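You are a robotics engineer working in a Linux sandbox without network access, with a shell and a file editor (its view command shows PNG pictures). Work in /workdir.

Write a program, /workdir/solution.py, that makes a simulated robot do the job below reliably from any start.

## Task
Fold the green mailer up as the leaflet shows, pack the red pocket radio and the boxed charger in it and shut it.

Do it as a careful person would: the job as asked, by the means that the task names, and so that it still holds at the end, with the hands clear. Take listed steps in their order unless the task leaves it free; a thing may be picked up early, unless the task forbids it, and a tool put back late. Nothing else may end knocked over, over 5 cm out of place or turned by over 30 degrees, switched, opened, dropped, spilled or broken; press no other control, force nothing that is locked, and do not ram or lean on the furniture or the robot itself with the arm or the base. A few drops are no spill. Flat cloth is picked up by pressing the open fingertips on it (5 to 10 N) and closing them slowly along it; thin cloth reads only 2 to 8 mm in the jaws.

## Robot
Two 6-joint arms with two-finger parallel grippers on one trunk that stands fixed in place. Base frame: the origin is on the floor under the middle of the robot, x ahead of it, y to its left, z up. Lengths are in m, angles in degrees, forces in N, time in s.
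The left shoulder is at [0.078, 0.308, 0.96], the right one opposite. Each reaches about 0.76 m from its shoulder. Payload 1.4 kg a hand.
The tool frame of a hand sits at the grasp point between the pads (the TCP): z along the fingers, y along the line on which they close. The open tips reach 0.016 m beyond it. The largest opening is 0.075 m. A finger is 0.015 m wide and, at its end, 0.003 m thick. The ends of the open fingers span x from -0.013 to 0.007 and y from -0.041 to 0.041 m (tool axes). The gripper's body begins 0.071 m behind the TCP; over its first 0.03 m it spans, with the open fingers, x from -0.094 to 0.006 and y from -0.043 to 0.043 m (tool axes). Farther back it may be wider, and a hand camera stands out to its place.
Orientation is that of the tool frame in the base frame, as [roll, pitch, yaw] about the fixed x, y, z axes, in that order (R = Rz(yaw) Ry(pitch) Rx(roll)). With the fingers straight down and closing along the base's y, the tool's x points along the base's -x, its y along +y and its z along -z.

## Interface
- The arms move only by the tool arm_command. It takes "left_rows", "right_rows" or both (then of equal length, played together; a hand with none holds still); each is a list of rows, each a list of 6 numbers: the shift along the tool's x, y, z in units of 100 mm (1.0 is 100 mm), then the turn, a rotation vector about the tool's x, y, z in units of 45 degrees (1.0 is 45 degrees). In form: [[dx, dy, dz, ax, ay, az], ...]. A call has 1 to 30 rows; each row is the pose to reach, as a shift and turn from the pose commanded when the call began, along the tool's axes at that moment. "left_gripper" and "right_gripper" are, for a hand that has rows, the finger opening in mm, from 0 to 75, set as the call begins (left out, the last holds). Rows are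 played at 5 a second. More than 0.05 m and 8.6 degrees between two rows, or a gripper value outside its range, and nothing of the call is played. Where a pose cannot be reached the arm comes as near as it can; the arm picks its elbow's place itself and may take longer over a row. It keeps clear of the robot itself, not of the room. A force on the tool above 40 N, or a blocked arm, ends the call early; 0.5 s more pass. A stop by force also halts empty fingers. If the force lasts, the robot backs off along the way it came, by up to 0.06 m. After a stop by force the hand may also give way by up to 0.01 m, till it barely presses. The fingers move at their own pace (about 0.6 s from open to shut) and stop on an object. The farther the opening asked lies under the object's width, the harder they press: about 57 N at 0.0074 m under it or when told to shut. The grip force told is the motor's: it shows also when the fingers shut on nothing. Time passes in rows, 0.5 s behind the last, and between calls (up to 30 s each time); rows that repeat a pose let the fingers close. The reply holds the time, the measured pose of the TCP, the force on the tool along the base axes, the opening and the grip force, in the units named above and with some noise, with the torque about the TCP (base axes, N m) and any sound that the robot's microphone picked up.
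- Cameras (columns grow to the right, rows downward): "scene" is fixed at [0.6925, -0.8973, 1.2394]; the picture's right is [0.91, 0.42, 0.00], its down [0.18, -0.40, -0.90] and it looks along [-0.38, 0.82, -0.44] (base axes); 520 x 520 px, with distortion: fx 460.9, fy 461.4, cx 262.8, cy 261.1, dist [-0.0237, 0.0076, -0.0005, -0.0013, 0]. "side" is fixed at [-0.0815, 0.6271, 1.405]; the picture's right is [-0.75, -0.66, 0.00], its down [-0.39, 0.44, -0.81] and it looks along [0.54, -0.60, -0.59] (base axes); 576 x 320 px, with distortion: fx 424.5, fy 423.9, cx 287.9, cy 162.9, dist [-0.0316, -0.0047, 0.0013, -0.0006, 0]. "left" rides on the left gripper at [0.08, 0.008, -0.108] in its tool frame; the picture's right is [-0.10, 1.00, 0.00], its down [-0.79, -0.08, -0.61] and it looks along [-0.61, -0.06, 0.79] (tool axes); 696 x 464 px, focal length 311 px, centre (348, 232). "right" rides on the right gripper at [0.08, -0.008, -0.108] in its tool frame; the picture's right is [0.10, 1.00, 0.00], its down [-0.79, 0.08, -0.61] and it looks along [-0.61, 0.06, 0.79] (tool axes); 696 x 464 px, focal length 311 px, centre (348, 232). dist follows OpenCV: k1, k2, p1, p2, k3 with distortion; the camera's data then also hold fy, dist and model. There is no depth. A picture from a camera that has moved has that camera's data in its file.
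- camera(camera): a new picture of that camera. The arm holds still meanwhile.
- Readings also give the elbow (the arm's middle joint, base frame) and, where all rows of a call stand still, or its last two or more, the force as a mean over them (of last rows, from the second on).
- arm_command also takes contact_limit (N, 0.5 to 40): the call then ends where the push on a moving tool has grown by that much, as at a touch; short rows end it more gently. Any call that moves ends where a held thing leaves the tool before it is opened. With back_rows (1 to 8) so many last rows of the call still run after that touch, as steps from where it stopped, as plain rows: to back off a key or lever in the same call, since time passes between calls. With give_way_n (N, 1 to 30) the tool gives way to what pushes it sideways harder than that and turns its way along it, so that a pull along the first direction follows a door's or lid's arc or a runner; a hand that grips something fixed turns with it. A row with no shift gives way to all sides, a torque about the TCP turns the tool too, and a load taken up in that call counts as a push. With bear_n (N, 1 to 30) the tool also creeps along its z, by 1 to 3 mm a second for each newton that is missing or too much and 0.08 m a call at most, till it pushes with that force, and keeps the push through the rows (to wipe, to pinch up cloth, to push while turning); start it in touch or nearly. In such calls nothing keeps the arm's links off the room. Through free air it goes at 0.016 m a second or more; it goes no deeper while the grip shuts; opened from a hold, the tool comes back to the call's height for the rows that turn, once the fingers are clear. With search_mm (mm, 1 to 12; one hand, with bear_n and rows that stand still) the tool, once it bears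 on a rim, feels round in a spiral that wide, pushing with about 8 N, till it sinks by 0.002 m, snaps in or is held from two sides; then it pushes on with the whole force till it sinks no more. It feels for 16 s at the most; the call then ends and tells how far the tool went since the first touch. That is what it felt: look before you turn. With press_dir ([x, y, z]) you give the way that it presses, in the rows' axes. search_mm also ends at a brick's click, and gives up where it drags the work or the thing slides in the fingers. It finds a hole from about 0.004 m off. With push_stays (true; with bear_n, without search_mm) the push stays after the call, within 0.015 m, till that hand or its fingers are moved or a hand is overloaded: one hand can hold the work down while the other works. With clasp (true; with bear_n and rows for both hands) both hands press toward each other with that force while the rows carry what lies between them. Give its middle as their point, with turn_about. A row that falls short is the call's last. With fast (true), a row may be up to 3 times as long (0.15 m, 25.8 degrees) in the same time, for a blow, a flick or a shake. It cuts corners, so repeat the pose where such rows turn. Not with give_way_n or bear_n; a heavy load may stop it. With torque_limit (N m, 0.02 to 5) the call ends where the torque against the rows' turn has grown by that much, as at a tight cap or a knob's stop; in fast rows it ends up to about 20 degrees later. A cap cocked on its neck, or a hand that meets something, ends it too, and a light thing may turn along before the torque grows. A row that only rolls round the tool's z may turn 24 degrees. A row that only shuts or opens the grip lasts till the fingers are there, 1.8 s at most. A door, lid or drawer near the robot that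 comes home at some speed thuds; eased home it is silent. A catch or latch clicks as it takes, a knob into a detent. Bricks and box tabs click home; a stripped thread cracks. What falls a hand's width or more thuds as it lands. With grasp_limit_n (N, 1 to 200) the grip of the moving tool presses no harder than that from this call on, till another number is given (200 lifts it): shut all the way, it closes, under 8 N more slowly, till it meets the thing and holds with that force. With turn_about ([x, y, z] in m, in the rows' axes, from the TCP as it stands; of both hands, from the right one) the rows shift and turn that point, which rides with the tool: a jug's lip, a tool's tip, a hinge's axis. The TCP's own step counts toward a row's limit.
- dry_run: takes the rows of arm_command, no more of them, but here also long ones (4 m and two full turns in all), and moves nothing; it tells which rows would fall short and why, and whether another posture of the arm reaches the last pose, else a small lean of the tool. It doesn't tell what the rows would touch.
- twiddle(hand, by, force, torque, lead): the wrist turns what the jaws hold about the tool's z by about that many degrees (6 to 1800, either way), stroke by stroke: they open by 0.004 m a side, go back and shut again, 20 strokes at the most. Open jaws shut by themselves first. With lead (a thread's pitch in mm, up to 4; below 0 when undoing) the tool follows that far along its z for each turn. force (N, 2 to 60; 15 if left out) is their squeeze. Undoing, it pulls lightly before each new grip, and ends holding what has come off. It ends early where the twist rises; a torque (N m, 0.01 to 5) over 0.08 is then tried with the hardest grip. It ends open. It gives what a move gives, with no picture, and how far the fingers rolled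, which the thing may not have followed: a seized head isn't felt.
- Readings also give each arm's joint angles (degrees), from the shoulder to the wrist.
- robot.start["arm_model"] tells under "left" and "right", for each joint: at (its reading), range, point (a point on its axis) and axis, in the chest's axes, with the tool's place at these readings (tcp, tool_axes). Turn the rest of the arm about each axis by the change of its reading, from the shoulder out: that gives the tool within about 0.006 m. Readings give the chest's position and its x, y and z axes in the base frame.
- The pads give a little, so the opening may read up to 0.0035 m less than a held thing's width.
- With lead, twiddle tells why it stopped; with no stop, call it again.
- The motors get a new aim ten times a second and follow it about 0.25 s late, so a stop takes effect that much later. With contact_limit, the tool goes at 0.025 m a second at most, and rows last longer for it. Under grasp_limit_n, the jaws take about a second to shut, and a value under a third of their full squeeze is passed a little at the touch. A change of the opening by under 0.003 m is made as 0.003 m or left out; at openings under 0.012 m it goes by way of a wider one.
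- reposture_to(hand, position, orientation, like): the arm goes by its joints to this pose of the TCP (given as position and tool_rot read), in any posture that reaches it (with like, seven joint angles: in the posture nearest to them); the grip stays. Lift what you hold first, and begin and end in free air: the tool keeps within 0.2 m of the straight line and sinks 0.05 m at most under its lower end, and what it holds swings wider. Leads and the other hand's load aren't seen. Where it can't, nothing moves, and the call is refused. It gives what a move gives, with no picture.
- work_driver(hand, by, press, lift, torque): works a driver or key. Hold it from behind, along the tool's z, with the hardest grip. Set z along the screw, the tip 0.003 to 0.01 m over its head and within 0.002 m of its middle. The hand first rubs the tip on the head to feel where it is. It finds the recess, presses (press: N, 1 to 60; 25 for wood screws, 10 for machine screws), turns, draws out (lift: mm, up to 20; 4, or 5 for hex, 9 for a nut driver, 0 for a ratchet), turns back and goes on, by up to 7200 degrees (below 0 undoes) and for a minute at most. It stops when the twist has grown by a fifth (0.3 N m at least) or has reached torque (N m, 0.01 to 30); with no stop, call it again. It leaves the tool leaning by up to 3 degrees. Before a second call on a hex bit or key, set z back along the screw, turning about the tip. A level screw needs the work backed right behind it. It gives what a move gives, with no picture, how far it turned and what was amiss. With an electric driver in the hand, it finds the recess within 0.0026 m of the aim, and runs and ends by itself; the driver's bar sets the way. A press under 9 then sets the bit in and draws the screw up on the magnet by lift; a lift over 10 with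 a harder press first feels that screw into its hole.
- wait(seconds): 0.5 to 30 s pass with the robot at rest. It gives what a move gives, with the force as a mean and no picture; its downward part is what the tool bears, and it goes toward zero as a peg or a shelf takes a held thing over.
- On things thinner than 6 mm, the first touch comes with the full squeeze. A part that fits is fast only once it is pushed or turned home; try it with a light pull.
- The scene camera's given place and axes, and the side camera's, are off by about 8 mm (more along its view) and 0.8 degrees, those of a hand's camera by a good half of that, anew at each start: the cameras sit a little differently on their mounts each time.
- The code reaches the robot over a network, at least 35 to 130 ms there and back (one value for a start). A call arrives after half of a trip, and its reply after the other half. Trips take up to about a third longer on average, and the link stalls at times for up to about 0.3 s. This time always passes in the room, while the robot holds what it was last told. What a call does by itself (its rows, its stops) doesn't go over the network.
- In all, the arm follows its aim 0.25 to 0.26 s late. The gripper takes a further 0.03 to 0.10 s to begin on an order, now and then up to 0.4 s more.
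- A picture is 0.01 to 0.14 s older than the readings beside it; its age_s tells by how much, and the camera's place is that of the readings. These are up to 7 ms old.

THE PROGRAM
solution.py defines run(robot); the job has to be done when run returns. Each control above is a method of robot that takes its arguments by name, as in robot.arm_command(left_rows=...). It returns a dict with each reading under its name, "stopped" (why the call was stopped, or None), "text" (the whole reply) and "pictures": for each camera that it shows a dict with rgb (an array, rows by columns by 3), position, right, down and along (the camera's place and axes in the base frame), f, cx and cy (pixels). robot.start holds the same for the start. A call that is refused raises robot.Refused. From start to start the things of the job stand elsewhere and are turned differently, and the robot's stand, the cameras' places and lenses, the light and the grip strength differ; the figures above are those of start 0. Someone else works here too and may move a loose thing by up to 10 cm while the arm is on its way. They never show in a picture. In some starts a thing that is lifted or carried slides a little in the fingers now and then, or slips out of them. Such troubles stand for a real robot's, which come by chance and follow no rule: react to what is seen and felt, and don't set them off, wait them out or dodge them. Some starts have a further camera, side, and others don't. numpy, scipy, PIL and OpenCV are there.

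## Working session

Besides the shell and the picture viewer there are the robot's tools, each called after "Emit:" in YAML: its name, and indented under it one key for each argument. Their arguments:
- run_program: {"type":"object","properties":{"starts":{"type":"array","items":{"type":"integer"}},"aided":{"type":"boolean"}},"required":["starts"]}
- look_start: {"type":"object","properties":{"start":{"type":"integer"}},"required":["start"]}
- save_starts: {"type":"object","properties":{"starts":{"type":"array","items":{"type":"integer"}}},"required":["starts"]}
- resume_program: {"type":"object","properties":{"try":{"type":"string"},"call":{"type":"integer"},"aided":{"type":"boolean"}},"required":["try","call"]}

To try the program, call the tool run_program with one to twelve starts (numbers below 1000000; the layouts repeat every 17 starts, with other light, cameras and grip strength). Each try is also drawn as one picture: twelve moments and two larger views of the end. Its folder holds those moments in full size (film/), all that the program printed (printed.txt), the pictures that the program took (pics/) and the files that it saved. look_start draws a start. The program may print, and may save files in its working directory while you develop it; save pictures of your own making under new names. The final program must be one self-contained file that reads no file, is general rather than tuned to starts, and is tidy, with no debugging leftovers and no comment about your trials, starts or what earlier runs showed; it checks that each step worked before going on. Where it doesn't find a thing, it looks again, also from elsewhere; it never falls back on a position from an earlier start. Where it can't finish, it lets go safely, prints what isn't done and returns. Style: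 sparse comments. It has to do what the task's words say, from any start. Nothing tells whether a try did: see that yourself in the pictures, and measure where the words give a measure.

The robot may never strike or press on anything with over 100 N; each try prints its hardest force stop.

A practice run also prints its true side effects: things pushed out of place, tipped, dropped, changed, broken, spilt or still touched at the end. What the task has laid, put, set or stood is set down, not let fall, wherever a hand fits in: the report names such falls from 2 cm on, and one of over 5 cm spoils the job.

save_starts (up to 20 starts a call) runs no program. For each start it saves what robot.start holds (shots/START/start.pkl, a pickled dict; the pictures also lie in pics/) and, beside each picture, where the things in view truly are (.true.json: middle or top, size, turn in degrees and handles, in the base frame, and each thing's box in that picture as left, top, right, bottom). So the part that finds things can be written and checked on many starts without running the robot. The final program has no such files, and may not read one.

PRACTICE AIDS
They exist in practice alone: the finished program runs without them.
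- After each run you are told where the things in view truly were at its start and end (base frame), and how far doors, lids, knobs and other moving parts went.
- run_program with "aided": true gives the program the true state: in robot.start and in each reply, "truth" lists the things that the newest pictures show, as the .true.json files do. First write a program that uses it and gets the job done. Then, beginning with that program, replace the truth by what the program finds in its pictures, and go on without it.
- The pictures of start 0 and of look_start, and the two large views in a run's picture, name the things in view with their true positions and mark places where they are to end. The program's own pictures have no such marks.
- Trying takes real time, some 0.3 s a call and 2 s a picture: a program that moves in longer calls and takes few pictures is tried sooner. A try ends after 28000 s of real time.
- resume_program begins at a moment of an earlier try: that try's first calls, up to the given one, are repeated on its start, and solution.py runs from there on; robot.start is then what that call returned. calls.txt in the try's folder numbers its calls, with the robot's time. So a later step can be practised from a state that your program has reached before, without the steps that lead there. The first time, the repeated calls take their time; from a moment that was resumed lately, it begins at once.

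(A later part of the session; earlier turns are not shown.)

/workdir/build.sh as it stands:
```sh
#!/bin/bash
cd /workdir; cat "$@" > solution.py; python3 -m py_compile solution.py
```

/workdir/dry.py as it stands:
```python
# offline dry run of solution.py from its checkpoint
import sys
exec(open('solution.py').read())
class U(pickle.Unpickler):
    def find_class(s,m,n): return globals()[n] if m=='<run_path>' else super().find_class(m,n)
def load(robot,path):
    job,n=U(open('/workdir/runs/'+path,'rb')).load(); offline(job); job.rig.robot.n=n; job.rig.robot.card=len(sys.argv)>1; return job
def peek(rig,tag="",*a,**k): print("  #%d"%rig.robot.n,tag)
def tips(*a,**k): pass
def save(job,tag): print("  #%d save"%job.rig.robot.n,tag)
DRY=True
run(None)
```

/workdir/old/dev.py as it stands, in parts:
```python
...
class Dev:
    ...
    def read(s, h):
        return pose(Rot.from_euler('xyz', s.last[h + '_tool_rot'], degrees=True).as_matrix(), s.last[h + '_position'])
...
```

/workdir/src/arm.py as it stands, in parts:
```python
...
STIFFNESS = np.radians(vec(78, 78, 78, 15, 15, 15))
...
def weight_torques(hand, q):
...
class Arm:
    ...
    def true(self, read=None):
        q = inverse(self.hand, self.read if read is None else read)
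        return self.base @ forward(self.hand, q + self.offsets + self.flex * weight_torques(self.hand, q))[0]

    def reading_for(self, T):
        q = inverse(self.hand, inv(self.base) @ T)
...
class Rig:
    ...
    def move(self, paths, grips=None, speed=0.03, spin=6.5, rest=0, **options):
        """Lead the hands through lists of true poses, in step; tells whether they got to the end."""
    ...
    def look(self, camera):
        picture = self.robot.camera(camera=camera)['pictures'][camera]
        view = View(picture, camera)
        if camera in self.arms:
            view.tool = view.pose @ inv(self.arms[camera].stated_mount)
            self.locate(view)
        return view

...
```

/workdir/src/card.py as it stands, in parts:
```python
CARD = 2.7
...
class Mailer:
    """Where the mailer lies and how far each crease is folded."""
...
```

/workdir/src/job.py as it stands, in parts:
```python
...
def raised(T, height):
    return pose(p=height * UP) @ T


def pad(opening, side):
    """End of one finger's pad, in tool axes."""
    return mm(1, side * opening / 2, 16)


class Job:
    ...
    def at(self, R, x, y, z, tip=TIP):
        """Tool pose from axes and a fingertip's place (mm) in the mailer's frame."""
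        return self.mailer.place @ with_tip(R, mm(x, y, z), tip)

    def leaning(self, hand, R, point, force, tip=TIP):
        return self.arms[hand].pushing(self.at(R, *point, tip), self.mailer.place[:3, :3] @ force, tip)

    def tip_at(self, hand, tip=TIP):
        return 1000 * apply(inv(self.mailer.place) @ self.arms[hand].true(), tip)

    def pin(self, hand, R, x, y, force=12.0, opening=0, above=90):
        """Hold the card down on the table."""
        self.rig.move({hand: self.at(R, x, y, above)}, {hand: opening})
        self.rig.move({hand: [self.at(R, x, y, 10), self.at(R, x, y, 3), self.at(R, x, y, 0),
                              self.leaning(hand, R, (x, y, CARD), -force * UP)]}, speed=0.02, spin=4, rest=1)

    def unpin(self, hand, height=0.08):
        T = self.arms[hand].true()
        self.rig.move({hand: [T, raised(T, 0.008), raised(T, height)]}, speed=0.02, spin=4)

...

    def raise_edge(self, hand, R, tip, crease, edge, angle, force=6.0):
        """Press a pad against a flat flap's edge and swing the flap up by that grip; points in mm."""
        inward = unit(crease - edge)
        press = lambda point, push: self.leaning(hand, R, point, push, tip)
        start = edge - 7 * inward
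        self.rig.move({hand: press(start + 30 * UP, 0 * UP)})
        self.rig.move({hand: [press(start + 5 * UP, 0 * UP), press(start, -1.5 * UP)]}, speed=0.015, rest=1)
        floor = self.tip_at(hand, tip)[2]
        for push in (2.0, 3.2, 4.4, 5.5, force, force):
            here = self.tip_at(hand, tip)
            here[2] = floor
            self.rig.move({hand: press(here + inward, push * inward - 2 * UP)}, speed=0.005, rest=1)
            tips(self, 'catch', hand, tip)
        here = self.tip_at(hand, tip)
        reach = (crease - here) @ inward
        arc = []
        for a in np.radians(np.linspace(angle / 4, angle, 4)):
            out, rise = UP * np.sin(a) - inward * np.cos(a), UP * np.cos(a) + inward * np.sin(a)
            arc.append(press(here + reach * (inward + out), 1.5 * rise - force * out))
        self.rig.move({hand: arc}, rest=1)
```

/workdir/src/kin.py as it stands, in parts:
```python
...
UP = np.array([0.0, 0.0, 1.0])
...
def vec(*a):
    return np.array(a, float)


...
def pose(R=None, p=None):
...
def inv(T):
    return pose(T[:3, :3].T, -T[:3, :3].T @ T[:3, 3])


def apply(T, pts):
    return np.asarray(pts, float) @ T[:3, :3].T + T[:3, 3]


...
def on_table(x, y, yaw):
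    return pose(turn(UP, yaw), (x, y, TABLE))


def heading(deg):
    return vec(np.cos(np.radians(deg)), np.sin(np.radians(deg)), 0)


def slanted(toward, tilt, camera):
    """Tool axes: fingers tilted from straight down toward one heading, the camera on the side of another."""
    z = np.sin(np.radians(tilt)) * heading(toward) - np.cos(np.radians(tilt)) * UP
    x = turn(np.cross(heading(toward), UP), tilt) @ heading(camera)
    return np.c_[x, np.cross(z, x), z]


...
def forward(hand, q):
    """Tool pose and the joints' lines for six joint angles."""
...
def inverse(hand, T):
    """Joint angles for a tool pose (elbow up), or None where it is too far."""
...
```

```bash
cd /workdir && wc -l runs/012_start3/printed.txt runs/010_start3/printed.txt; cut -c1-130 runs/012_start3/printed.txt | head -30; cut -c1-130 runs/011_start3/printed.txt | head -20 | grep -v off
```

```text
   0 runs/012_start3/printed.txt
  17 runs/010_start3/printed.txt
  17 total
#3 l [ 58.  -77.6   1.9] lag [-41.7 -22.3 -47.2] F [-1.  -0.1 13.2] w 0.0 
tilt 30 6
#10 r [135.3 -76.1  -1. ] lag [-20.   -2.7   2.9] F [7.  0.6 2.8] w 30.8 
#11 r [114.3 -79.   23.1] lag [-4.9 -0.7  4.1] F [-0.3  1.2 -0.8] w 30.5 
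    arc M[0.428, 0.02, 0.742] y-82.0 t0
tilt 15 6
#20 r [135.2 -76.3  -0.9] lag [-24.7   1.1   1.8] F [6.1 0.9 1.3] w 30.8 
#21 r [130.7 -76.3  20.2] lag [-26.1  -0.3   6.5] F [ 4.9  0.4 -0.7] w 30.8 
    arc M[0.428, 0.02, 0.742] y-82.0 t0 rfe=26.0
#23 r [143.8 -76.1  36.2] lag [-2.6  0.1  2.9] F [-0.4  1.  -1.1] w 30.5 
    10s M[0.428, 0.02, 0.742] y-82.0 t0 rfe=7.1
#29 r [115.9 -75.7  24.2] lag [-8.4 -0.3  5.3] F [ 2.5  0.6 -0. ] w 0.0 
    arc60 M[0.427, 0.02, 0.742] y-82.0 t0 rfe=48.8
    10s M[0.427, 0.02, 0.742] y-82.0 t0 rfe=22.4
#35 r [ 93.2 -76.1  31.5] lag [-3.2  0.1  2.7] F [ 1.4  2.2 -1.8] w 0.0 
    arc90 M[0.427, 0.02, 0.742] y-82.0 t0 rfe=85.7
    10s M[0.427, 0.02, 0.742] y-82.0 t0 rfe=43.4
```

```bash
cd /workdir && python3 - <<'E'
s=open('src/job.py').read()
s=s[:s.index("    def raise_edge")]
s+='''    def raise_edge(self, hand, arc, camera, reach, angle, force, rise):
        """Press a pad against a flat flap's edge and swing the flap up by that grip."""
        R = slanted(arc.inward, 7, camera)
        tip = pad(45, np.sign(R[:, 1] @ arc.out(0)))
        press = lambda point, push: self.leaning(hand, R, point, push, tip)
        inward, start = -arc.out(0), arc.point(0, reach + 8) * (1, 1, 0)
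        self.rig.move({hand: self.at(R, *(start + 30 * UP), tip)}, {hand: 45})
        self.rig.move({hand: [self.at(R, *(start + 5 * UP), tip), press(start, -1.5 * UP)]}, speed=0.015, rest=1)
        floor = self.tip_at(hand, tip)[2]
        for push in (2.0, 3.2, 4.4, (4.4 + force) / 2, force):
            here = self.tip_at(hand, tip)
            here[2] = floor
            self.rig.move({hand: press(here + inward, push * inward - 2 * UP)}, speed=0.005, rest=1)
        tips(self, 'catch', hand, tip)
        here = self.tip_at(hand, tip)
        reach = (arc.origin - here) @ inward
        self.rig.move({hand: [press(here + reach * (inward + arc.out(a)), min(1, a / 10) * rise * arc.up(a) - force * arc.out(a))
                              for a in np.linspace(0, angle, 7)[1:]]}, speed=0.02, rest=1)
        tips(self, 'arc', hand, tip)
        peek(self.rig, 'lifted', hand)
        T = self.arms[hand].true()
        self.rig.move({hand: [T, pose(p=self.mailer.place[:3, :3] @ arc.out(0) * 0.025) @ T]})

    def behind(self, hand, arc, camera, angle, reach, tilt, force=0.0):
        """The aim that puts the shut fingertips on the outer face of a flap."""
        point = arc.point(angle, reach) - (CARD / 2 + 3) * arc.up(angle) * min(1, angle / 30)
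        return self.leaning(hand, slanted(arc.inward, tilt, camera), point, force * arc.up(angle))


class Arc:
    """The swing of a flap about its crease, in the mailer's frame (mm)."""

    def __init__(self, x, y, outward):
        self.origin, self.outward, self.inward = vec(x, y, CARD / 2), outward, outward + 180

    def out(self, angle):
        return np.cos(np.radians(angle)) * heading(self.outward) + np.sin(np.radians(angle)) * UP

    def up(self, angle):
        return self.out(angle + 90)

    def point(self, angle, reach):
        return self.origin + reach * self.out(angle)
'''
open('src/job.py','w').write(s)
E
cat > src/x2.py <<'E'
def run(robot):
    job = load(robot, '019_start13/ck_A.pkl'); rig = job.rig
    back = Arc(0, 51.4, 90)
    rig.move({'right': job.at(slanted(-90, 7, 0), 0, 250, 80)}, {'right': 45})
    job.pin('left', slanted(90, 56, 0), 0, 0)
    job.raise_edge('right', back, 0, 209, 25, 5, 1)
    peek(rig, 'off', 'right')
    B = lambda *a: job.behind('right', back, 0, *a)
    rig.move({'right': [B(18, 250, 30), B(10, 235, 60)]}, {'right': 0})
    rig.move({'right': [B(2.5, 225, 60), B(2.5, 185, 60)]}); peek(rig, 'under', 'right')
    for p in ([(15, 180, 65, 1), (30, 150, 72, 1)], [(45, 100, 70, 2)], [(60, 60, 62, 3), (75, 46, 55, 4)], [(90, 46, 45, 4)], [(110, 46, 30, 4), (130, 46, 20, 4)]):
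        rig.move({'right': [B(*a) for a in p]}, speed=0.02, rest=1); tips(job, '', 'right'); peek(rig, str(p[-1]), 'scene')
    T = job.arms['left'].true()
    rig.move({'left': [T, raised(T, 0.008), job.at(slanted(90, 56, 0), 0, -150, 20), job.at(slanted(90, 45, 0), 0, -200, 60)]}); peek(rig, 'unpinned')
    for p in ([(150, 46, 10, 4)], [(168, 46, 5, 4)]):
        rig.move({'right': [B(*a) for a in p]}, speed=0.02, rest=1); tips(job, '', 'right'); peek(rig, str(p[-1]), 'scene')
    rig.move({'right': [B(150, 46, 10, 2), B(120, 46, 25, 1), B(90, 46, 45, 0), B(60, 60, 60, 0), B(40, 120, 50)]}, speed=0.02, rest=1)
    peek(rig, 'released'); peek(rig, 'released', 'left'); save(job, 'back')
E
./build.sh src/{kin,card,arm,see,calib,job,devx,x2}.py && python3 dry.py
```

```text
  #76 {'ltable': 6}
  #84 lifted
  #85 off
  #87 under
  #88 (30, 150, 72, 1)
  #89 (45, 100, 70, 2)
  #90 (75, 46, 55, 4)
  #91 (90, 46, 45, 4)
  #92 (130, 46, 20, 4)
  #93 {'ltable': 7}
  #93 unpinned
  #94 (150, 46, 10, 4)
  #95 (168, 46, 5, 4)
  #96 released
  #96 released
  #96 save back
```

Emit:
resume_program:
  try: "019_start13"
  call: 73
  aided: true

```text
start 13: the program ran to its end; ended at 191 s after 36 calls; force stops 0; side effects: none; picture: runs/022_start13/film.png
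truly, at the start (base frame, m): green mailer middle [0.395, -0.043, 0.741], turned 150.0 degrees; red pocket radio middle [0.375, -0.462, 0.749], turned -123.0 degrees; green mailer inside top [0.393, -0.046, 0.743], turned 150.0 degrees; boxed charger middle [0.438, 0.331, 0.748], turned -108.0 degrees; green mailer right front ear middle [0.338, 0.082, 0.741], turned to -0.0 degrees (shut 90.0, open 0.0); green mailer right wall top middle [0.261, 0.035, 0.741], turned to -0.0 degrees (shut 90.0, open 0.0); green mailer right outer wall middle [0.289, 0.019, 0.741], turned to -0.0 degrees (shut 90.0, open 0.0); green mailer right inner wall middle [0.234, 0.051, 0.741], turned to -0.0 degrees (shut 90.0, open 0.0); green mailer front wall middle [0.436, 0.026, 0.741], turned to 0.0 degrees (shut 90.0, open 0.0); green mailer right back ear middle [0.258, -0.054, 0.741], turned to 0.0 degrees (shut 90.0, open 0.0); green mailer lid middle [0.314, -0.18, 0.741], turned to -0.0 degrees (shut 90.0, open 0.0); green mailer back wall middle [0.354, -0.112, 0.741], turned to -0.0 degrees (shut 90.0, open 0.0); green mailer right lid wing middle [0.225, -0.129, 0.741], turned to 0.0 degrees (shut 90.0, open 0.0); green mailer tuck flap middle [0.276, -0.245, 0.741], turned to -0.0 degrees (shut 90.0, open 0.0); green mailer left lid wing middle [0.403, -0.233, 0.741], turned to 0.0 degrees (shut 90.0, open 0.0); green mailer left back ear middle [0.452, -0.168, 0.741], turned to 0.0 degrees (shut 90.0, open 0.0)
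truly, at the end (base frame, m): green mailer middle [0.38, -0.018, 0.742], turned 176.0 degrees; red pocket radio middle [0.375, -0.462, 0.749], turned -123.0 degrees; green mailer inside top [0.38, -0.022, 0.743], turned 176.0 degrees; boxed charger middle [0.438, 0.331, 0.748], turned -108.0 degrees; green mailer lid middle [0.369, -0.177, 0.742], turned to 0.7 degrees (shut 90.0, open 0.0); green mailer tuck flap middle [0.363, -0.252, 0.743], turned to 1.2 degrees (shut 90.0, open 0.0); green mailer back wall middle [0.374, -0.099, 0.741], turned to -0.0 degrees (shut 90.0, open 0.0); green mailer left lid wing middle [0.471, -0.185, 0.742], turned to 0.1 degrees (shut 90.0, open 0.0); green mailer right lid wing middle [0.266, -0.17, 0.742], turned to 0.1 degrees (shut 90.0, open 0.0); green mailer front wall middle [0.386, 0.062, 0.742], turned to 0.5 degrees (shut 90.0, open 0.0); green mailer left back ear middle [0.487, -0.105, 0.742], turned to 0.1 degrees (shut 90.0, open 0.0); green mailer right back ear middle [0.262, -0.089, 0.742], turned to 0.0 degrees (shut 90.0, open 0.0); green mailer left front ear middle [0.498, 0.052, 0.742], turned to 0.0 degrees (shut 90.0, open 0.0); green mailer right front ear middle [0.274, 0.069, 0.742], turned to 0.0 degrees (shut 90.0, open 0.0); green mailer left outer wall middle [0.503, -0.027, 0.742], turned to 0.0 degrees (shut 90.0, open 0.0); green mailer right outer wall middle [0.258, -0.009, 0.742], turned to 0.0 degrees (shut 90.0, open 0.0)
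truly, parts that move: green mailer right front ear turns from 90 (shut) to 0 (open) degrees: -0 at the start, -0 to -0 on the way, 0 at the end; green mailer right wall top turns from 90 (shut) to 0 (open) degrees: -0 at the start, -0 to -0 on the way, -0 at the end; green mailer right outer wall turns from 90 (shut) to 0 (open) degrees: -0 at the start, -0 to 0.1 on the way, 0 at the end; green mailer right inner wall turns from 90 (shut) to 0 (open) degrees: -0 at the start, -0 to -0 on the way, -0 at the end; green mailer front wall turns from 90 (shut) to 0 (open) degrees: 0 at the start, 0 to 0.5 on the way, 0.5 at the end; green mailer right back ear turns from 90 (shut) to 0 (open) degrees: 0 at the start, 0 to 0.1 on the way, 0 at the end; green mailer lid turns from 90 (shut) to 0 (open) degrees: -0 at the start, -0 to 0.7 on the way, 0.7 at the end; green mailer back wall turns from 90 (shut) to 0 (open) degrees: -0 at the start, -0 to -0 on the way, -0 at the end
  #83 catch r [  2.  257.1   1.2] lag [ -0.5 -19.8  -1.8] F [1.7 5.2 0. ] w 46
  #84 arc r [  2.  222.1  88.9] lag [-1.3 -3.7 -1.1] F [-0.2  0.3  0.5] w 45
  #85 lifted M[0.381, -0.018, 0.741] y176.0 t0 tf=1 li=1
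  #87 off M[0.381, -0.018, 0.741] y176.0 t0 tf=1 li=1
  #90 under M[0.381, -0.018, 0.741] y176.0 t0 tf=1 li=1
  #91  r [ -0.4 181.6  75.7] lag [-0.   0.4  0.4] F [-3.6  2.2 -3.3] w 0
  #92 (30, 150, 72, 1) M[0.381, -0.018, 0.741] y176.0 t0 tf=1 li=1
  #93  r [  0.4 121.1  75.2] lag [-0.1  0.9  0.2] F [-0.7  0.9 -1.2] w 0
  #94 (45, 100, 70, 2) M[0.381, -0.018, 0.741] y176.0 t0 li=1 tf=1
  #95  r [-0.1 59.5 56.1] lag [ 0.6 -1.1 -2.3] F [-0.1  0.3 -0.3] w 0
  #96 (75, 46, 55, 4) M[0.381, -0.018, 0.741] y176.0 t0 li=1
  #97  r [ 0.2 46.2 56.6] lag [ 0.1 -0.9 -2.2] F [-0.1  0.4  0.7] w 0
  #98 (90, 46, 45, 4) M[0.381, -0.018, 0.741] y176.0 t0 li=1
  #99  r [ 0.9 16.3 37.9] lag [-0.2 -0.  -0.4] F [3.1 1.1 0.7] w 0
  #100 (130, 46, 20, 4) M[0.381, -0.018, 0.741] y176.0 t0 li=1
  #102 unpinned M[0.38, -0.018, 0.742] y176.0 t0 li=1
  #103  r [ 1.5  8.5 22.5] lag [ 0.2  0.7 -1.2] F [0.6 0.5 0.2] w 0
  #104 (150, 46, 10, 4) M[0.38, -0.018, 0.742] y176.0 t0 li=1
  #105  r [3.1 8.9 6.1] lag [-0.1 -0.1 -1. ] F [0.9 1.2 0. ] w 0
  #106 (168, 46, 5, 4) M[0.38, -0.018, 0.742] y176.0 t0 li=1
  #108 released M[0.38, -0.018, 0.742] y176.0 t0 li=1 tf=1
  #109 released M[0.38, -0.018, 0.742] y176.0 t0 li=1 tf=1
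CK back call 109
```

```bash
cd /workdir && cat > src/x2.py <<'E'
def trial(job, hand, arc, reach, tilt, opening, force, angles, rise=1.0, names=('back wall', 'lid', 'tuck flap')):
    rig = job.rig
    R = slanted(arc.inward, tilt, 0); inward = -arc.out(0); edge = arc.point(0, reach) * (1, 1, 0)
    tip = pad(opening, -np.sign(R[:, 1] @ inward))
    press = lambda point, push: job.leaning(hand, R, point, push, tip)
    start = edge - 7 * inward
    rig.move({hand: press(start + 15 * UP, 0 * UP)}, {hand: opening}, rest=2)
    rig.move({hand: [press(start + 5 * UP, 0 * UP), press(start, -1.5 * UP)]}, speed=0.015, rest=1)
    floor = job.tip_at(hand, tip)[2]
    for push in [2.0, 3.2] + list(np.linspace(min(force, 4.4), force, 3)):
        here = job.tip_at(hand, tip); here[2] = floor
        rig.move({hand: press(here + inward, push * inward - 2 * UP)}, speed=0.005, rest=1)
    tips(job, f't{tilt} o{opening} f{force}', hand, tip)
    here = job.tip_at(hand, tip); reach = (arc.origin - here) @ inward; o = []
    for a in angles:
        rig.move({hand: press(here + reach * (inward + arc.out(a)), rise * arc.up(a) - force * arc.out(a))})
        rig.look(hand); p = job.tip_at(hand, tip); ang = [rig.robot.truth[n]['now'] for n in names]
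        w = 1000*apply(inv(job.mailer.place)@job.arms[hand].true(job.arms[hand].wanted),tip) - p
        o.append(f'{p[2]-floor:.1f}mm lag{w[1]:.0f},{w[2]:.0f} {ang};')
        if p[2] - floor > 8 and sum(ang) < 3: break
    print('    ', *o)
    T = job.arms[hand].true()
    rig.move({hand: [T, press(start + 15 * UP + p[2] * UP, 0 * UP)]}); rig.look(hand)
def run(robot):
    job = load(robot, '019_start13/ck_A.pkl'); rig = job.rig
    back = Arc(0, 51.4, 90)
    rig.move({'right': job.at(slanted(-90, 7, 0), 0, 250, 80)}, {'right': 45})
    job.pin('left', slanted(90, 56, 0), 0, 0)
    for force in (3, 5, 8):
        trial(job, 'right', back, 209, 5, 60, force, (1, 2, 3, 4, 6, 8, 10, 13, 16, 20, 25))
        if job.rig.robot.truth['back wall']['now'] > 3: break
    peek(rig, 'off', 'right'); save(job, 'lid')
E
./build.sh src/{kin,card,arm,see,calib,job,devx,x2}.py
```

```text
(no output)
```

Emit:
resume_program:
  try: "019_start13"
  call: 73
  aided: true

```text
start 13: the program ran to its end; ended at 208 s after 79 calls; force stops 0; side effects: order box is still touched; picture: runs/023_start13/film.png
truly, at the start (base frame, m): green mailer middle [0.395, -0.043, 0.741], turned 150.0 degrees; red pocket radio middle [0.375, -0.462, 0.749], turned -123.0 degrees; green mailer inside top [0.393, -0.046, 0.743], turned 150.0 degrees; boxed charger middle [0.438, 0.331, 0.748], turned -108.0 degrees; green mailer right front ear middle [0.338, 0.082, 0.741], turned to -0.0 degrees (shut 90.0, open 0.0); green mailer right wall top middle [0.261, 0.035, 0.741], turned to -0.0 degrees (shut 90.0, open 0.0); green mailer right outer wall middle [0.289, 0.019, 0.741], turned to -0.0 degrees (shut 90.0, open 0.0); green mailer right inner wall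 middle [0.234, 0.051, 0.741], turned to -0.0 degrees (shut 90.0, open 0.0); green mailer front wall middle [0.436, 0.026, 0.741], turned to 0.0 degrees (shut 90.0, open 0.0); green mailer right back ear middle [0.258, -0.054, 0.741], turned to 0.0 degrees (shut 90.0, open 0.0); green mailer lid middle [0.314, -0.18, 0.741], turned to -0.0 degrees (shut 90.0, open 0.0); green mailer back wall middle [0.354, -0.112, 0.741], turned to -0.0 degrees (shut 90.0, open 0.0); green mailer right lid wing middle [0.225, -0.129, 0.741], turned to 0.0 degrees (shut 90.0, open 0.0); green mailer tuck flap middle [0.276, -0.245, 0.741], turned to -0.0 degrees (shut 90.0, open 0.0); green mailer left lid wing middle [0.403, -0.233, 0.741], turned to 0.0 degrees (shut 90.0, open 0.0); green mailer left back ear middle [0.452, -0.168, 0.741], turned to 0.0 degrees (shut 90.0, open 0.0)
truly, at the end (base frame, m): green mailer middle [0.383, -0.009, 0.741], turned 175.0 degrees; red pocket radio middle [0.375, -0.462, 0.749], turned -123.0 degrees; green mailer inside top [0.383, -0.013, 0.743], turned 175.0 degrees; boxed charger middle [0.438, 0.331, 0.748], turned -108.0 degrees; green mailer front wall middle [0.389, 0.071, 0.742], turned to 0.0 degrees (shut 90.0, open 0.0); green mailer back wall middle [0.377, -0.09, 0.741], turned to -0.0 degrees (shut 90.0, open 0.0); green mailer tuck flap middle [0.364, -0.243, 0.743], turned to 0.3 degrees (shut 90.0, open 0.0); green mailer left outer wall middle [0.505, -0.019, 0.742], turned to 0.0 degrees (shut 90.0, open 0.0); green mailer right outer wall middle [0.261, 0.0, 0.742], turned to 0.1 degrees (shut 90.0, open 0.0); green mailer left front ear middle [0.501, 0.061, 0.742], turned to 0.0 degrees (shut 90.0, open 0.0); green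 mailer right front ear middle [0.277, 0.079, 0.742], turned to 0.0 degrees (shut 90.0, open 0.0); green mailer left back ear middle [0.489, -0.097, 0.742], turned to 0.1 degrees (shut 90.0, open 0.0); green mailer right back ear middle [0.265, -0.079, 0.742], turned to 0.0 degrees (shut 90.0, open 0.0); green mailer lid middle [0.37, -0.168, 0.742], turned to 0.6 degrees (shut 90.0, open 0.0); green mailer left wall top middle [0.537, -0.022, 0.742], turned to -0.0 degrees (shut 90.0, open 0.0); green mailer right wall top middle [0.229, 0.003, 0.742], turned to 0.0 degrees (shut 90.0, open 0.0)
truly, parts that move: green mailer right front ear turns from 90 (shut) to 0 (open) degrees: -0 at the start, -0 to -0 on the way, 0 at the end; green mailer right wall top turns from 90 (shut) to 0 (open) degrees: -0 at the start, -0 to -0 on the way, 0 at the end; green mailer right outer wall turns from 90 (shut) to 0 (open) degrees: -0 at the start, -0 to 0.1 on the way, 0.1 at the end; green mailer right inner wall turns from 90 (shut) to 0 (open) degrees: -0 at the start, -0 to -0 on the way, -0 at the end; green mailer front wall turns from 90 (shut) to 0 (open) degrees: 0 at the start, 0 to 0 on the way, 0 at the end; green mailer right back ear turns from 90 (shut) to 0 (open) degrees: 0 at the start, 0 to 0.1 on the way, 0 at the end; green mailer lid turns from 90 (shut) to 0 (open) degrees: -0 at the start, -0 to 13.7 on the way, 0.6 at the end; green mailer back wall turns from 90 (shut) to 0 (open) degrees: -0 at the start, -0 to 13.7 on the way, -0 at the end
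  #83 t5 o60 f3 r [  2.3 257.9   0.6] lag [ -0.4 -12.9  -2.5] F [1.  2.7 1.2] w 60
     5.2mm lag-13,0 [0.8, 0.6, -0.0]; 9.1mm lag-12,-0 [1.4, 1.3, -0.0];
  #96 t5 o60 f5 r [  2.1 255.4   0.7] lag [ -0.9 -19.3  -2.1] F [-0.2  3.6  0.5] w 60
     5.4mm lag-20,0 [1.0, 0.9, -0.0]; 9.0mm lag-20,0 [1.6, 1.5, -0.0]; 11.9mm lag-20,1 [2.1, 1.9, -0.0]; 16.0mm lag-20,0 [2.7, 2.5, -0.0]; 23.7mm lag-20,-1 [3.8, 3.8, 0.4]; 30.8mm lag-20,-1 [4.8, 5.0, 0.9]; 37.3mm lag-20,-1 [5.9, 5.9, 1.3]; 47.0mm lag-20,-0 [7.3, 7.5, 2.0]; 57.2mm lag-20,-1 [8.7, 9.2, 2.8]; 70.6mm lag-19,-1 [11.0, 11.2, 3.6]; 86.6mm lag-19,-2 [13.7, 13.7, 4.7];
  #127 t5 o60 f8 r [  3.4 246.9   1.2] lag [ -3.1 -28.1  -1.2] F [2.5 5.3 0.4] w 61
     5.6mm lag-32,2 [1.0, 1.2, 1.0]; 10.0mm lag-32,1 [1.6, 2.0, 1.0]; 11.8mm lag-32,2 [2.1, 2.3, 1.0]; 15.8mm lag-32,1 [2.6, 3.0, 1.0]; 21.8mm lag-32,1 [3.4, 4.2, 1.0]; 28.5mm lag-32,1 [4.5, 5.3, 1.0]; 35.4mm lag-32,0 [5.7, 6.2, 1.4]; 44.9mm lag-32,0 [6.6, 8.1, 2.4]; 54.7mm lag-31,-0 [8.1, 9.7, 3.2]; 66.3mm lag-31,0 [9.7, 11.8, 4.2]; 81.2mm lag-31,-0 [12.6, 13.7, 4.9];
  #152 off M[0.383, -0.009, 0.741] y175.0 t0
CK lid call 152
```

```bash
cd /workdir && python3 - <<'E'
s=open('src/job.py').read()
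s=s.replace("R = slanted(arc.inward, 7, camera)","R = slanted(arc.inward, 5, camera)").replace("pad(45, np","pad(60, np").replace("{hand: 45})","{hand: 60})")
s=s.replace("""        self.rig.move({hand: [press(here + reach * (inward + arc.out(a)), min(1, a / 10) * rise * arc.up(a) - force * arc.out(a))
                              for a in np.linspace(0, angle, 7)[1:]]}, speed=0.02, rest=1)
""","""        self.rig.move({hand: [press(here + reach * (inward + arc.out(a)), min(1, a / 15) * rise * arc.up(a) - force * arc.out(a))
                              for a in np.linspace(0, angle, 9)]}, speed=0.004, rest=1)
""")
open('src/job.py','w').write(s)
E
cat > src/x2.py <<'E'
def run(robot):
    job = load(robot, '019_start13/ck_A.pkl'); rig = job.rig
    rig.move({'left': job.at(slanted(90, 5, 0), 25, -100, 80)}, {'left': 60})
    job.pin('right', slanted(-90, 45, 0), 25, 80, 15)
    job.raise_edge('left', Arc(25, 51.4, -90), 0, 160.8, 42, 6, 2)
    peek(rig, 'off', 'left'); save(job, 'V')
    front = Arc(25, -51.4, -90)
    B = lambda *a: job.behind('left', front, 0, *a)
    rig.move({'left': [job.at(slanted(90, 30, 0), 25, -135, 70), B(6, 85, 58)]}, {'left': 0})
    rig.move({'left': [B(4, 70, 58), B(4, 46, 58)]}, speed=0.015); peek(rig, 'under', 'left')
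    job.unpin('right', 0.06); peek(rig, 'unpinned', 'left')
    job.pin('right', slanted(-90, 30, 0), 25, 20, 16, above=70); peek(rig, 'pinned', 'left')
    for p in ([(15, 46, 58), (30, 46, 58)], [(45, 46, 58)], [(60, 46, 58)], [(75, 46, 55)], [(90, 46, 50)], [(110, 46, 45)], [(125, 46, 40)]):
        rig.move({'left': [B(*a) for a in p]}, speed=0.005, rest=2); tips(job, '', 'left'); peek(rig, str(p[-1]), 'left')
    T = job.arms['right'].true()
    rig.move({'right': [T, raised(T, 0.008), job.at(slanted(-90, 30, 0), 25, 70, 60), job.at(slanted(-90, 30, 0), 25, 150, 120)]}); peek(rig, 'unpinned')
    for p in ([(150, 46, 20)], [(172, 46, 10)]):
        rig.move({'left': [B(*a) for a in p]}, speed=0.005, rest=2); tips(job, '', 'left'); peek(rig, str(p[-1]), 'left')
    rig.move({'left': [B(150, 46, 20), B(120, 46, 35), B(90, 46, 45), B(60, 55, 50), B(60, 120, 40)]}, speed=0.015, rest=1)
    peek(rig, 'released', 'left'); save(job, 'front')
E
./build.sh src/{kin,card,arm,see,calib,job,devx,x2}.py && python3 dry.py | grep "{"
```

```text
  #84 {'where': ([-48.0, -46.0, -35.0], [-77.0, 43.0, -71.0]), 'hands': 15}
  #85 {'where': ([-48.0, -46.0, -35.0], [-77.0, 43.0, -71.0]), 'hands': 15}
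  #87 {'ltable': 8}
```

Emit:
resume_program:
  try: "019_start13"
  call: 73
  aided: true

```text
start 13: the program ran to its end; ended at 208 s after 45 calls; force stops 0; side effects: none; picture: runs/024_start13/film.png
truly, at the start (base frame, m): green mailer middle [0.395, -0.043, 0.741], turned 150.0 degrees; red pocket radio middle [0.375, -0.462, 0.749], turned -123.0 degrees; green mailer inside top [0.393, -0.046, 0.743], turned 150.0 degrees; boxed charger middle [0.438, 0.331, 0.748], turned -108.0 degrees; green mailer right front ear middle [0.338, 0.082, 0.741], turned to -0.0 degrees (shut 90.0, open 0.0); green mailer right wall top middle [0.261, 0.035, 0.741], turned to -0.0 degrees (shut 90.0, open 0.0); green mailer right outer wall middle [0.289, 0.019, 0.741], turned to -0.0 degrees (shut 90.0, open 0.0); green mailer right inner wall middle [0.234, 0.051, 0.741], turned to -0.0 degrees (shut 90.0, open 0.0); green mailer front wall middle [0.436, 0.026, 0.741], turned to 0.0 degrees (shut 90.0, open 0.0); green mailer right back ear middle [0.258, -0.054, 0.741], turned to 0.0 degrees (shut 90.0, open 0.0); green mailer lid middle [0.314, -0.18, 0.741], turned to -0.0 degrees (shut 90.0, open 0.0); green mailer back wall middle [0.354, -0.112, 0.741], turned to -0.0 degrees (shut 90.0, open 0.0); green mailer right lid wing middle [0.225, -0.129, 0.741], turned to 0.0 degrees (shut 90.0, open 0.0); green mailer tuck flap middle [0.276, -0.245, 0.741], turned to -0.0 degrees (shut 90.0, open 0.0); green mailer left lid wing middle [0.403, -0.233, 0.741], turned to 0.0 degrees (shut 90.0, open 0.0); green mailer left back ear middle [0.452, -0.168, 0.741], turned to 0.0 degrees (shut 90.0, open 0.0)
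truly, at the end (base frame, m): green mailer middle [0.379, -0.103, 0.749], turned 179.0 degrees; red pocket radio middle [0.375, -0.462, 0.749], turned -123.0 degrees; green mailer inside top [0.379, -0.107, 0.75], turned 179.0 degrees; boxed charger middle [0.438, 0.331, 0.748], turned -108.0 degrees; green mailer back wall middle [0.377, -0.183, 0.742], turned to 8.5 degrees (shut 90.0, open 0.0); green mailer right back ear middle [0.265, -0.179, 0.742], turned to 0.1 degrees (shut 90.0, open 0.0); green mailer lid middle [0.376, -0.262, 0.742], turned to -0.1 degrees (shut 90.0, open 0.0); green mailer front wall middle [0.38, -0.038, 0.782], turned to 51.2 degrees (shut 90.0, open 0.0); green mailer right outer wall middle [0.256, -0.101, 0.749], turned to 0.2 degrees (shut 90.0, open 0.0); green mailer right lid wing middle [0.273, -0.26, 0.742], turned to 0.1 degrees (shut 90.0, open 0.0); green mailer right front ear middle [0.268, -0.036, 0.781], turned to 0.0 degrees (shut 90.0, open 0.0); green mailer right wall top middle [0.224, -0.1, 0.75], turned to -0.0 degrees (shut 90.0, open 0.0); green mailer left back ear middle [0.49, -0.184, 0.742], turned to 0.1 degrees (shut 90.0, open 0.0); green mailer left lid wing middle [0.479, -0.264, 0.742], turned to 0.1 degrees (shut 90.0, open 0.0); green mailer left front ear middle [0.493, -0.04, 0.781], turned to 0.0 degrees (shut 90.0, open 0.0); green mailer tuck flap middle [0.374, -0.337, 0.742], turned to 0.0 degrees (shut 90.0, open 0.0)
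truly, parts that move: green mailer right front ear turns from 90 (shut) to 0 (open) degrees: -0 at the start, -0 to -0 on the way, 0 at the end; green mailer right wall top turns from 90 (shut) to 0 (open) degrees: -0 at the start, -0 to -0 on the way, -0 at the end; green mailer right outer wall turns from 90 (shut) to 0 (open) degrees: -0 at the start, -0 to 1 on the way, 0.2 at the end; green mailer right inner wall turns from 90 (shut) to 0 (open) degrees: -0 at the start, -0 to -0 on the way, -0 at the end; green mailer front wall turns from 90 (shut) to 0 (open) degrees: 0 at the start, 0 to 101.4 on the way, 51.2 at the end; green mailer right back ear turns from 90 (shut) to 0 (open) degrees: 0 at the start, 0 to 0.1 on the way, 0.1 at the end; green mailer lid turns from 90 (shut) to 0 (open) degrees: -0 at the start, -0.2 to 0.4 on the way, -0.1 at the end; green mailer back wall turns from 90 (shut) to 0 (open) degrees: -0 at the start, -0 to 8.5 on the way, 8.5 at the end
  #83 catch l [  27.  -107.8    0.2] lag [-6.3 30.6  0.4] F [ 0.7 -5.7  1.6] w 60
  #85 arc l [ 23.2 -40.5 103.7] lag [0.7 2.  0.7] F [ 1.7 -1.2 -0.2] w 60
  #86 lifted M[0.381, -0.018, 0.746] y176.0 t5 bw=5 row=1 low=1
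  #88 off M[0.381, -0.018, 0.746] y176.0 t5 bw=5 row=1 low=1
CK V call 88
  #91 under M[0.381, -0.018, 0.747] y176.0 t6 bw=6 row=1
  #93 unpinned M[0.381, -0.018, 0.747] y176.0 t6 bw=6 row=1
  #96 pinned M[0.381, -0.018, 0.743] y176.0 t2 fw=9 bw=6 row=1 low=1
  #97  l [ 26.  -99.7   7.7] lag [-1.   6.3 12.9] F [-2.2 -1.4 -4.9] w 0
  #98 (30, 46, 58) M[0.381, -0.018, 0.744] y176.0 t3 fw=10 bw=6 row=1 low=1
  #99  l [ 26.  -98.2  14.9] lag [-1.  11.2 15.9] F [-1.6 -3.6 -4.4] w 0
  #100 (45, 46, 58) M[0.381, -0.018, 0.746] y176.0 t5 fw=12 bw=6 row=1 low=1
  #101  l [ 25.9 -96.7  18.3] lag [-0.9 18.5 20.7] F [-1.7 -7.1 -3.6] w 0
  #102 (60, 46, 58) M[0.381, -0.018, 0.746] y176.0 t5 fw=16 bw=6 row=1 low=1
  #103  l [ 26.3 -82.4  31.1] lag [-1.3 14.9 13.5] F [-0.6 -5.4 -2. ] w 0
  #104 (75, 46, 55) M[0.381, -0.018, 0.741] y176.0 t0 fw=48 bw=6 row=1 low=1
  #105  l [ 26.1 -75.1  33.3] lag [-1.  19.4 14.1] F [ 0.4 -5.7 -2.1] w 0
  #106 (90, 46, 50) M[0.381, -0.018, 0.741] y176.0 t0 fw=57 bw=6 row=1 low=1
  #107  l [ 25.5 -62.4  30.9] lag [-0.4 22.6 15.2] F [ 1.  -7.2 -1.5] w 0
  #108 (110, 46, 45) M[0.381, -0.018, 0.741] y176.0 t0 fw=73 bw=6 row=1 low=1
  #109  l [ 25.5 -46.8  31.5] lag [-0.4 18.2 10. ] F [ 1.9 -6.9  1.1] w 0
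  #110 (125, 46, 40) M[0.381, -0.018, 0.741] y176.0 t0 fw=101 bw=6 row=1 low=1
  #112 unpinned M[0.378, -0.051, 0.748] y178.0 t7 fw=55 bw=8
  #113  l [ 24.7 -13.7  29.1] lag [ 0.3 -0.1 -1. ] F [ 2.4 -1.6  0.6] w 0
  #114 (150, 46, 20) M[0.379, -0.084, 0.748] y178.0 t7 fw=53 bw=8
  #115  l [24.7 -7.5 12.7] lag [ 0.3  1.  -0.7] F [ 2.1 -1.9  0.5] w 0
  #116 (172, 46, 10) M[0.379, -0.102, 0.742] y179.0 t0 fw=52 bw=8
  #118 released M[0.379, -0.103, 0.749] y179.0 t9 bw=8 fw=51
CK front call 118
```

```bash
cd /workdir && python3 - <<'E'
s=open('src/arm.py').read()
s=s.replace("""        q = inverse(self.hand, self.read if read is None else read)
        return self.base @ forward(self.hand, q + self.offsets + self.flex * weight_torques(self.hand, q))[0]
""","""        q = inverse(self.hand, self.read if read is None else read)
        load = STIFFNESS * (q - inverse(self.hand, self.wanted)) if read is None else 0.0
        return self.base @ forward(self.hand, q + self.offsets + self.flex * (weight_torques(self.hand, q) + load))[0]
""")
open('src/arm.py','w').write(s)
E
cat >> src/devx.py <<'E'
def cheat(job):
    t = job.rig.robot.truth['green mailer']; job.mailer = Mailer(on_table(*t['centre'][:2], t['yaw']))
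def polar(job, hand, arc):
    p = job.tip_at(hand) - arc.origin; u = p @ arc.out(0)
    tips(job, f'r{np.hypot(u, p[2]):.0f} a{np.degrees(np.arctan2(p[2], u)):.0f}', hand)
E
cat > src/x2.py <<'E'
def run(robot):
    job = load(robot, '024_start13/ck_front.pkl'); rig = job.rig
    job.mailer = Mailer(on_table(0.380, -0.102, 179))
    front = Arc(25, -51.4, -90)
    rig.move({'left': job.at(slanted(90, 40, 0), 25, -130, 120)})
    job.pin('right', slanted(-90, 40, 0), 25, 25, 18, above=90); peek(rig, 'pinned', 'left')
    R = slanted(90, 15, 0)
    for low in (25, 0):
        P = lambda a, f: job.leaning('left', R, front.point(a, 45) + 4 * front.up(a), -f * front.up(a))
        rig.move({'left': [job.at(R, 25, -65, 90), P(70, 0)]})
        rig.move({'left': [P(a, 0.1 * (51 - a)) for a in np.linspace(50, low, 4)]}, speed=0.01, rest=1); polar(job, 'left', front); peek(rig, 'rev', 'left')
        rig.move({'left': [P(40, 0), P(70, 0), job.at(R, 25, -65, 90)]}, speed=0.02); peek(rig, 'off', 'left')
    B = lambda *a: job.behind('left', front, 0, *a)
    rig.move({'left': [job.at(slanted(90, 30, 0), 25, -135, 70), B(6, 85, 58), B(6, 46, 58)]})
    for p in ([(30, 46, 58, 1), (60, 46, 58, 2), (90, 46, 55, 4)], [(110, 46, 50, 5), (130, 46, 45, 5)], [(150, 46, 40, 5)], [(172, 46, 40, 6)]):
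        rig.move({'left': [B(*a) for a in p]}, speed=0.008, rest=1); polar(job, 'left', front); peek(rig, str(p[-1]), 'left')
    rig.move({'left': [B(150, 46, 40, 3), B(120, 46, 40, 1), B(90, 46, 45), B(60, 55, 50)]}, speed=0.015, rest=1)
    peek(rig, 'released', 'left'); save(job, 'front')
E
./build.sh src/{kin,card,arm,see,calib,job,devx,x2}.py && python3 dry.py | grep "{"
```

```text
(no output)
```

Emit:
resume_program:
  try: "024_start13"
  call: 118
  aided: true

```text
start 13: the program ran to its end; ended at 239 s after 25 calls; force stops 0; side effects: order box is still touched; picture: runs/025_start13/film.png
truly, at the start (base frame, m): green mailer middle [0.395, -0.043, 0.741], turned 150.0 degrees; red pocket radio middle [0.375, -0.462, 0.749], turned -123.0 degrees; green mailer inside top [0.393, -0.046, 0.743], turned 150.0 degrees; boxed charger middle [0.438, 0.331, 0.748], turned -108.0 degrees; green mailer right front ear middle [0.338, 0.082, 0.741], turned to -0.0 degrees (shut 90.0, open 0.0); green mailer right wall top middle [0.261, 0.035, 0.741], turned to -0.0 degrees (shut 90.0, open 0.0); green mailer right outer wall middle [0.289, 0.019, 0.741], turned to -0.0 degrees (shut 90.0, open 0.0); green mailer right inner wall middle [0.234, 0.051, 0.741], turned to -0.0 degrees (shut 90.0, open 0.0); green mailer front wall middle [0.436, 0.026, 0.741], turned to 0.0 degrees (shut 90.0, open 0.0); green mailer right back ear middle [0.258, -0.054, 0.741], turned to 0.0 degrees (shut 90.0, open 0.0); green mailer lid middle [0.314, -0.18, 0.741], turned to -0.0 degrees (shut 90.0, open 0.0); green mailer back wall middle [0.354, -0.112, 0.741], turned to -0.0 degrees (shut 90.0, open 0.0); green mailer right lid wing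 middle [0.225, -0.129, 0.741], turned to 0.0 degrees (shut 90.0, open 0.0); green mailer tuck flap middle [0.276, -0.245, 0.741], turned to -0.0 degrees (shut 90.0, open 0.0); green mailer left lid wing middle [0.403, -0.233, 0.741], turned to 0.0 degrees (shut 90.0, open 0.0); green mailer left back ear middle [0.452, -0.168, 0.741], turned to 0.0 degrees (shut 90.0, open 0.0)
truly, at the end (base frame, m): green mailer middle [0.379, -0.102, 0.741], turned 179.0 degrees; red pocket radio middle [0.375, -0.462, 0.749], turned -123.0 degrees; green mailer inside top [0.379, -0.106, 0.743], turned 179.0 degrees; boxed charger middle [0.438, 0.331, 0.748], turned -108.0 degrees; green mailer back wall middle [0.377, -0.182, 0.746], turned to 8.1 degrees (shut 90.0, open 0.0); green mailer front wall middle [0.38, -0.045, 0.77], turned to 79.9 degrees (shut 90.0, open 0.0); green mailer right back ear middle [0.265, -0.178, 0.745], turned to 0.1 degrees (shut 90.0, open 0.0); green mailer right front ear middle [0.268, -0.039, 0.768], turned to -9.9 degrees (shut 90.0, open 0.0); green mailer right outer wall middle [0.256, -0.099, 0.742], turned to 0.1 degrees (shut 90.0, open 0.0); green mailer lid middle [0.376, -0.26, 0.756], turned to -0.2 degrees (shut 90.0, open 0.0); green mailer right wall top middle [0.224, -0.099, 0.742], turned to -0.0 degrees (shut 90.0, open 0.0); green mailer right lid wing middle [0.273, -0.258, 0.757], turned to 0.1 degrees (shut 90.0, open 0.0); green mailer left front ear middle [0.492, -0.044, 0.768], turned to -9.9 degrees (shut 90.0, open 0.0); green mailer left back ear middle [0.49, -0.183, 0.745], turned to 0.1 degrees (shut 90.0, open 0.0); green mailer left outer wall middle [0.501, -0.104, 0.742], turned to 0.1 degrees (shut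 90.0, open 0.0); green mailer right inner wall middle [0.193, -0.098, 0.742], turned to -0.0 degrees (shut 90.0, open 0.0)
truly, parts that move: green mailer right front ear turns from 90 (shut) to 0 (open) degrees: -0 at the start, -26.7 to -0 on the way, -9.9 at the end; green mailer right wall top turns from 90 (shut) to 0 (open) degrees: -0 at the start, -0 to -0 on the way, -0 at the end; green mailer right outer wall turns from 90 (shut) to 0 (open) degrees: -0 at the start, -0 to 1 on the way, 0.1 at the end; green mailer right inner wall turns from 90 (shut) to 0 (open) degrees: -0 at the start, -0 to -0 on the way, -0 at the end; green mailer front wall turns from 90 (shut) to 0 (open) degrees: 0 at the start, 0 to 146.5 on the way, 79.9 at the end; green mailer right back ear turns from 90 (shut) to 0 (open) degrees: 0 at the start, 0 to 0.1 on the way, 0.1 at the end; green mailer lid turns from 90 (shut) to 0 (open) degrees: -0 at the start, -0.2 to 0.4 on the way, -0.2 at the end; green mailer back wall turns from 90 (shut) to 0 (open) degrees: -0 at the start, -0 to 8.5 on the way, 8.1 at the end
  #122 pinned M[0.379, -0.102, 0.741] y179.0 t0 bw=8 fw=51
  #124 r46 a24 l [ 25.8 -92.9  20.1] lag [ 3.3 -8.1 -5.5] F [0.1 0.7 1.2] w 0
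  #125 rev M[0.379, -0.102, 0.741] y179.0 t0 fw=23 bw=8
  #127 off M[0.379, -0.102, 0.741] y179.0 t0 bw=8 fw=39
  #129 r45 a2 l [ 25.5 -96.2   2.9] lag [  6.1 -10.9 -12.7] F [0.2 0.8 4.7] w 0
  #130 rev M[0.379, -0.102, 0.741] y179.0 t0 bw=8
  #132 off M[0.379, -0.102, 0.741] y179.0 t0 bw=8 fw=19
  #134 r42 a82 l [ 25.  -57.4  43.2] lag [ 0.4 11.1 12. ] F [-0.2 -3.7 -1.6] w 0
  #135 (90, 46, 55, 4) M[0.379, -0.102, 0.741] y179.0 t0 fw=86 bw=8
  #136 r43 a126 l [ 26.  -25.8  36. ] lag [ 3.3  4.6 -2.5] F [ 0.1 -3.8  2.5] w 0
  #137 (130, 46, 45, 5) M[0.379, -0.102, 0.741] y179.0 t0 fw=129 bw=8
  #138 r44 a136 l [ 26.3 -19.9  31.7] lag [  5.    2.9 -17.7] F [ 1.2 -5.5  6.2] w 0
  #139 (150, 46, 40, 5) M[0.379, -0.102, 0.741] y179.0 t0 fw=138 bw=8 rfe=-7 lfe=-7
  #140 r44 a145 l [ 26.7 -15.8  26.7] lag [  8.8  -5.9 -41.1] F [ 2.1 -8.6 13.1] w 0
  #141 (172, 46, 40, 6) M[0.379, -0.102, 0.741] y179.0 t0 fw=146 bw=8 rfe=-27 lfe=-27
  #143 released M[0.379, -0.102, 0.741] y179.0 t0 bw=8 fw=80 rfe=-10 lfe=-10
CK front call 143
```

```bash
cd /workdir
cat > src/x2.py <<'E'
def run(robot):
    job = load(robot, '019_start13/ck_A.pkl'); rig = job.rig
    front, back = Arc(20, -51.4, -90), Arc(0, 51.4, 90)
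    F = lambda *a: job.behind('left', front, 0, *a)
    B = lambda *a: job.behind('right', back, 0, *a)
    def go(hand, arc, p, speed=0.008, cam=None):
        rig.move({hand: [job.behind(hand, arc, 0, *a) for a in p]}, speed=speed, rest=1); polar(job, hand, arc); peek(rig, str(p[-1]), cam or hand)
    rig.move({'left': job.at(slanted(90, 5, 0), 20, -100, 80)}, {'left': 60})
    job.pin('right', slanted(-90, 45, 0), 20, 75, 20)
    job.raise_edge('left', Arc(20, 51.4, -90), 0, 160.8, 42, 10, 2.5)
    peek(rig, 'off', 'left')
    rig.move({'left': [job.at(slanted(90, 30, 0), 20, -135, 70), F(6, 85, 58)]}, {'left': 0})
    rig.move({'left': [F(4, 70, 58), F(4, 46, 58)]}, speed=0.015)
    job.unpin('right', 0.06)
    job.pin('right', slanted(-90, 30, 0), 20, 5, 20, above=70); peek(rig, 'pinned', 'left')
    go('left', front, [(15, 48, 58, 5), (30, 48, 58, 6), (45, 48, 58, 5)])
    rig.move({'left': [F(20, 48, 58), F(15, 80, 58), job.at(slanted(90, 56, 0), 0, -110, 60)]}); peek(rig, 'off', 'left')
    job.unpin('right', 0.10)
    job.pin('left', slanted(90, 55, 0), 0, -25, 18, above=30); peek(rig, 'pinned', 'right')
    save(job, 'V')
    rig.move({'right': [job.at(slanted(-90, 30, 0), 0, 250, 130), B(8, 245, 58)]})
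    rig.move({'right': [B(4, 225, 58), B(4, 185, 58)]}); peek(rig, 'under', 'right')
    go('right', back, [(15, 180, 65, 1), (30, 150, 72, 1.5), (45, 100, 70, 2.5)], 0.012)
    go('right', back, [(60, 60, 62, 4), (75, 46, 55, 5), (90, 46, 45, 5)], cam='scene')
    go('right', back, [(110, 46, 30, 5), (135, 46, 20, 5)], cam='scene')
    T = job.arms['left'].true()
    rig.move({'left': [T, raised(T, 0.005), job.at(slanted(90, 55, 0), 0, -110, 32), job.at(slanted(90, 50, 0), 0, -200, 50)]}); peek(rig, 'unpinned')
    for p in ((148, 45, 10, 10), (155, 45, 5, 15), (158, 45, 5, 20)):
        go('right', back, [p], cam='scene')
    rig.move({'right': [B(145, 46, 10, 5), B(120, 46, 25, 2), B(90, 46, 45, 0), B(60, 60, 50, 0), B(50, 150, 35)]}, speed=0.02, rest=1)
    peek(rig, 'released', 'left'); save(job, 'back')
E
./build.sh src/{kin,card,arm,see,calib,job,devx,x2}.py && python3 dry.py | grep "{"
```

```text
  #84 {'where': ([-61.0, -43.0, -71.0], [-94.0, 43.0, -101.0]), 'hands': 1}
  #85 {'where': ([-7.0, -38.0, -11.0], [-46.0, 0.0, -47.0]), 'hands': 2}
  #95 {'ltable': 7}
```

```bash
cd /workdir && sed -i 's/^DRY=True/DRY=True\nif not os.environ.get("FF"): Arm.pushing=lambda s,T,f,p=None: T\ndef polar(*a): pass/' dry.py && python3 dry.py | grep "{"
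```

```text
  #96 {'ltable': 7}
```

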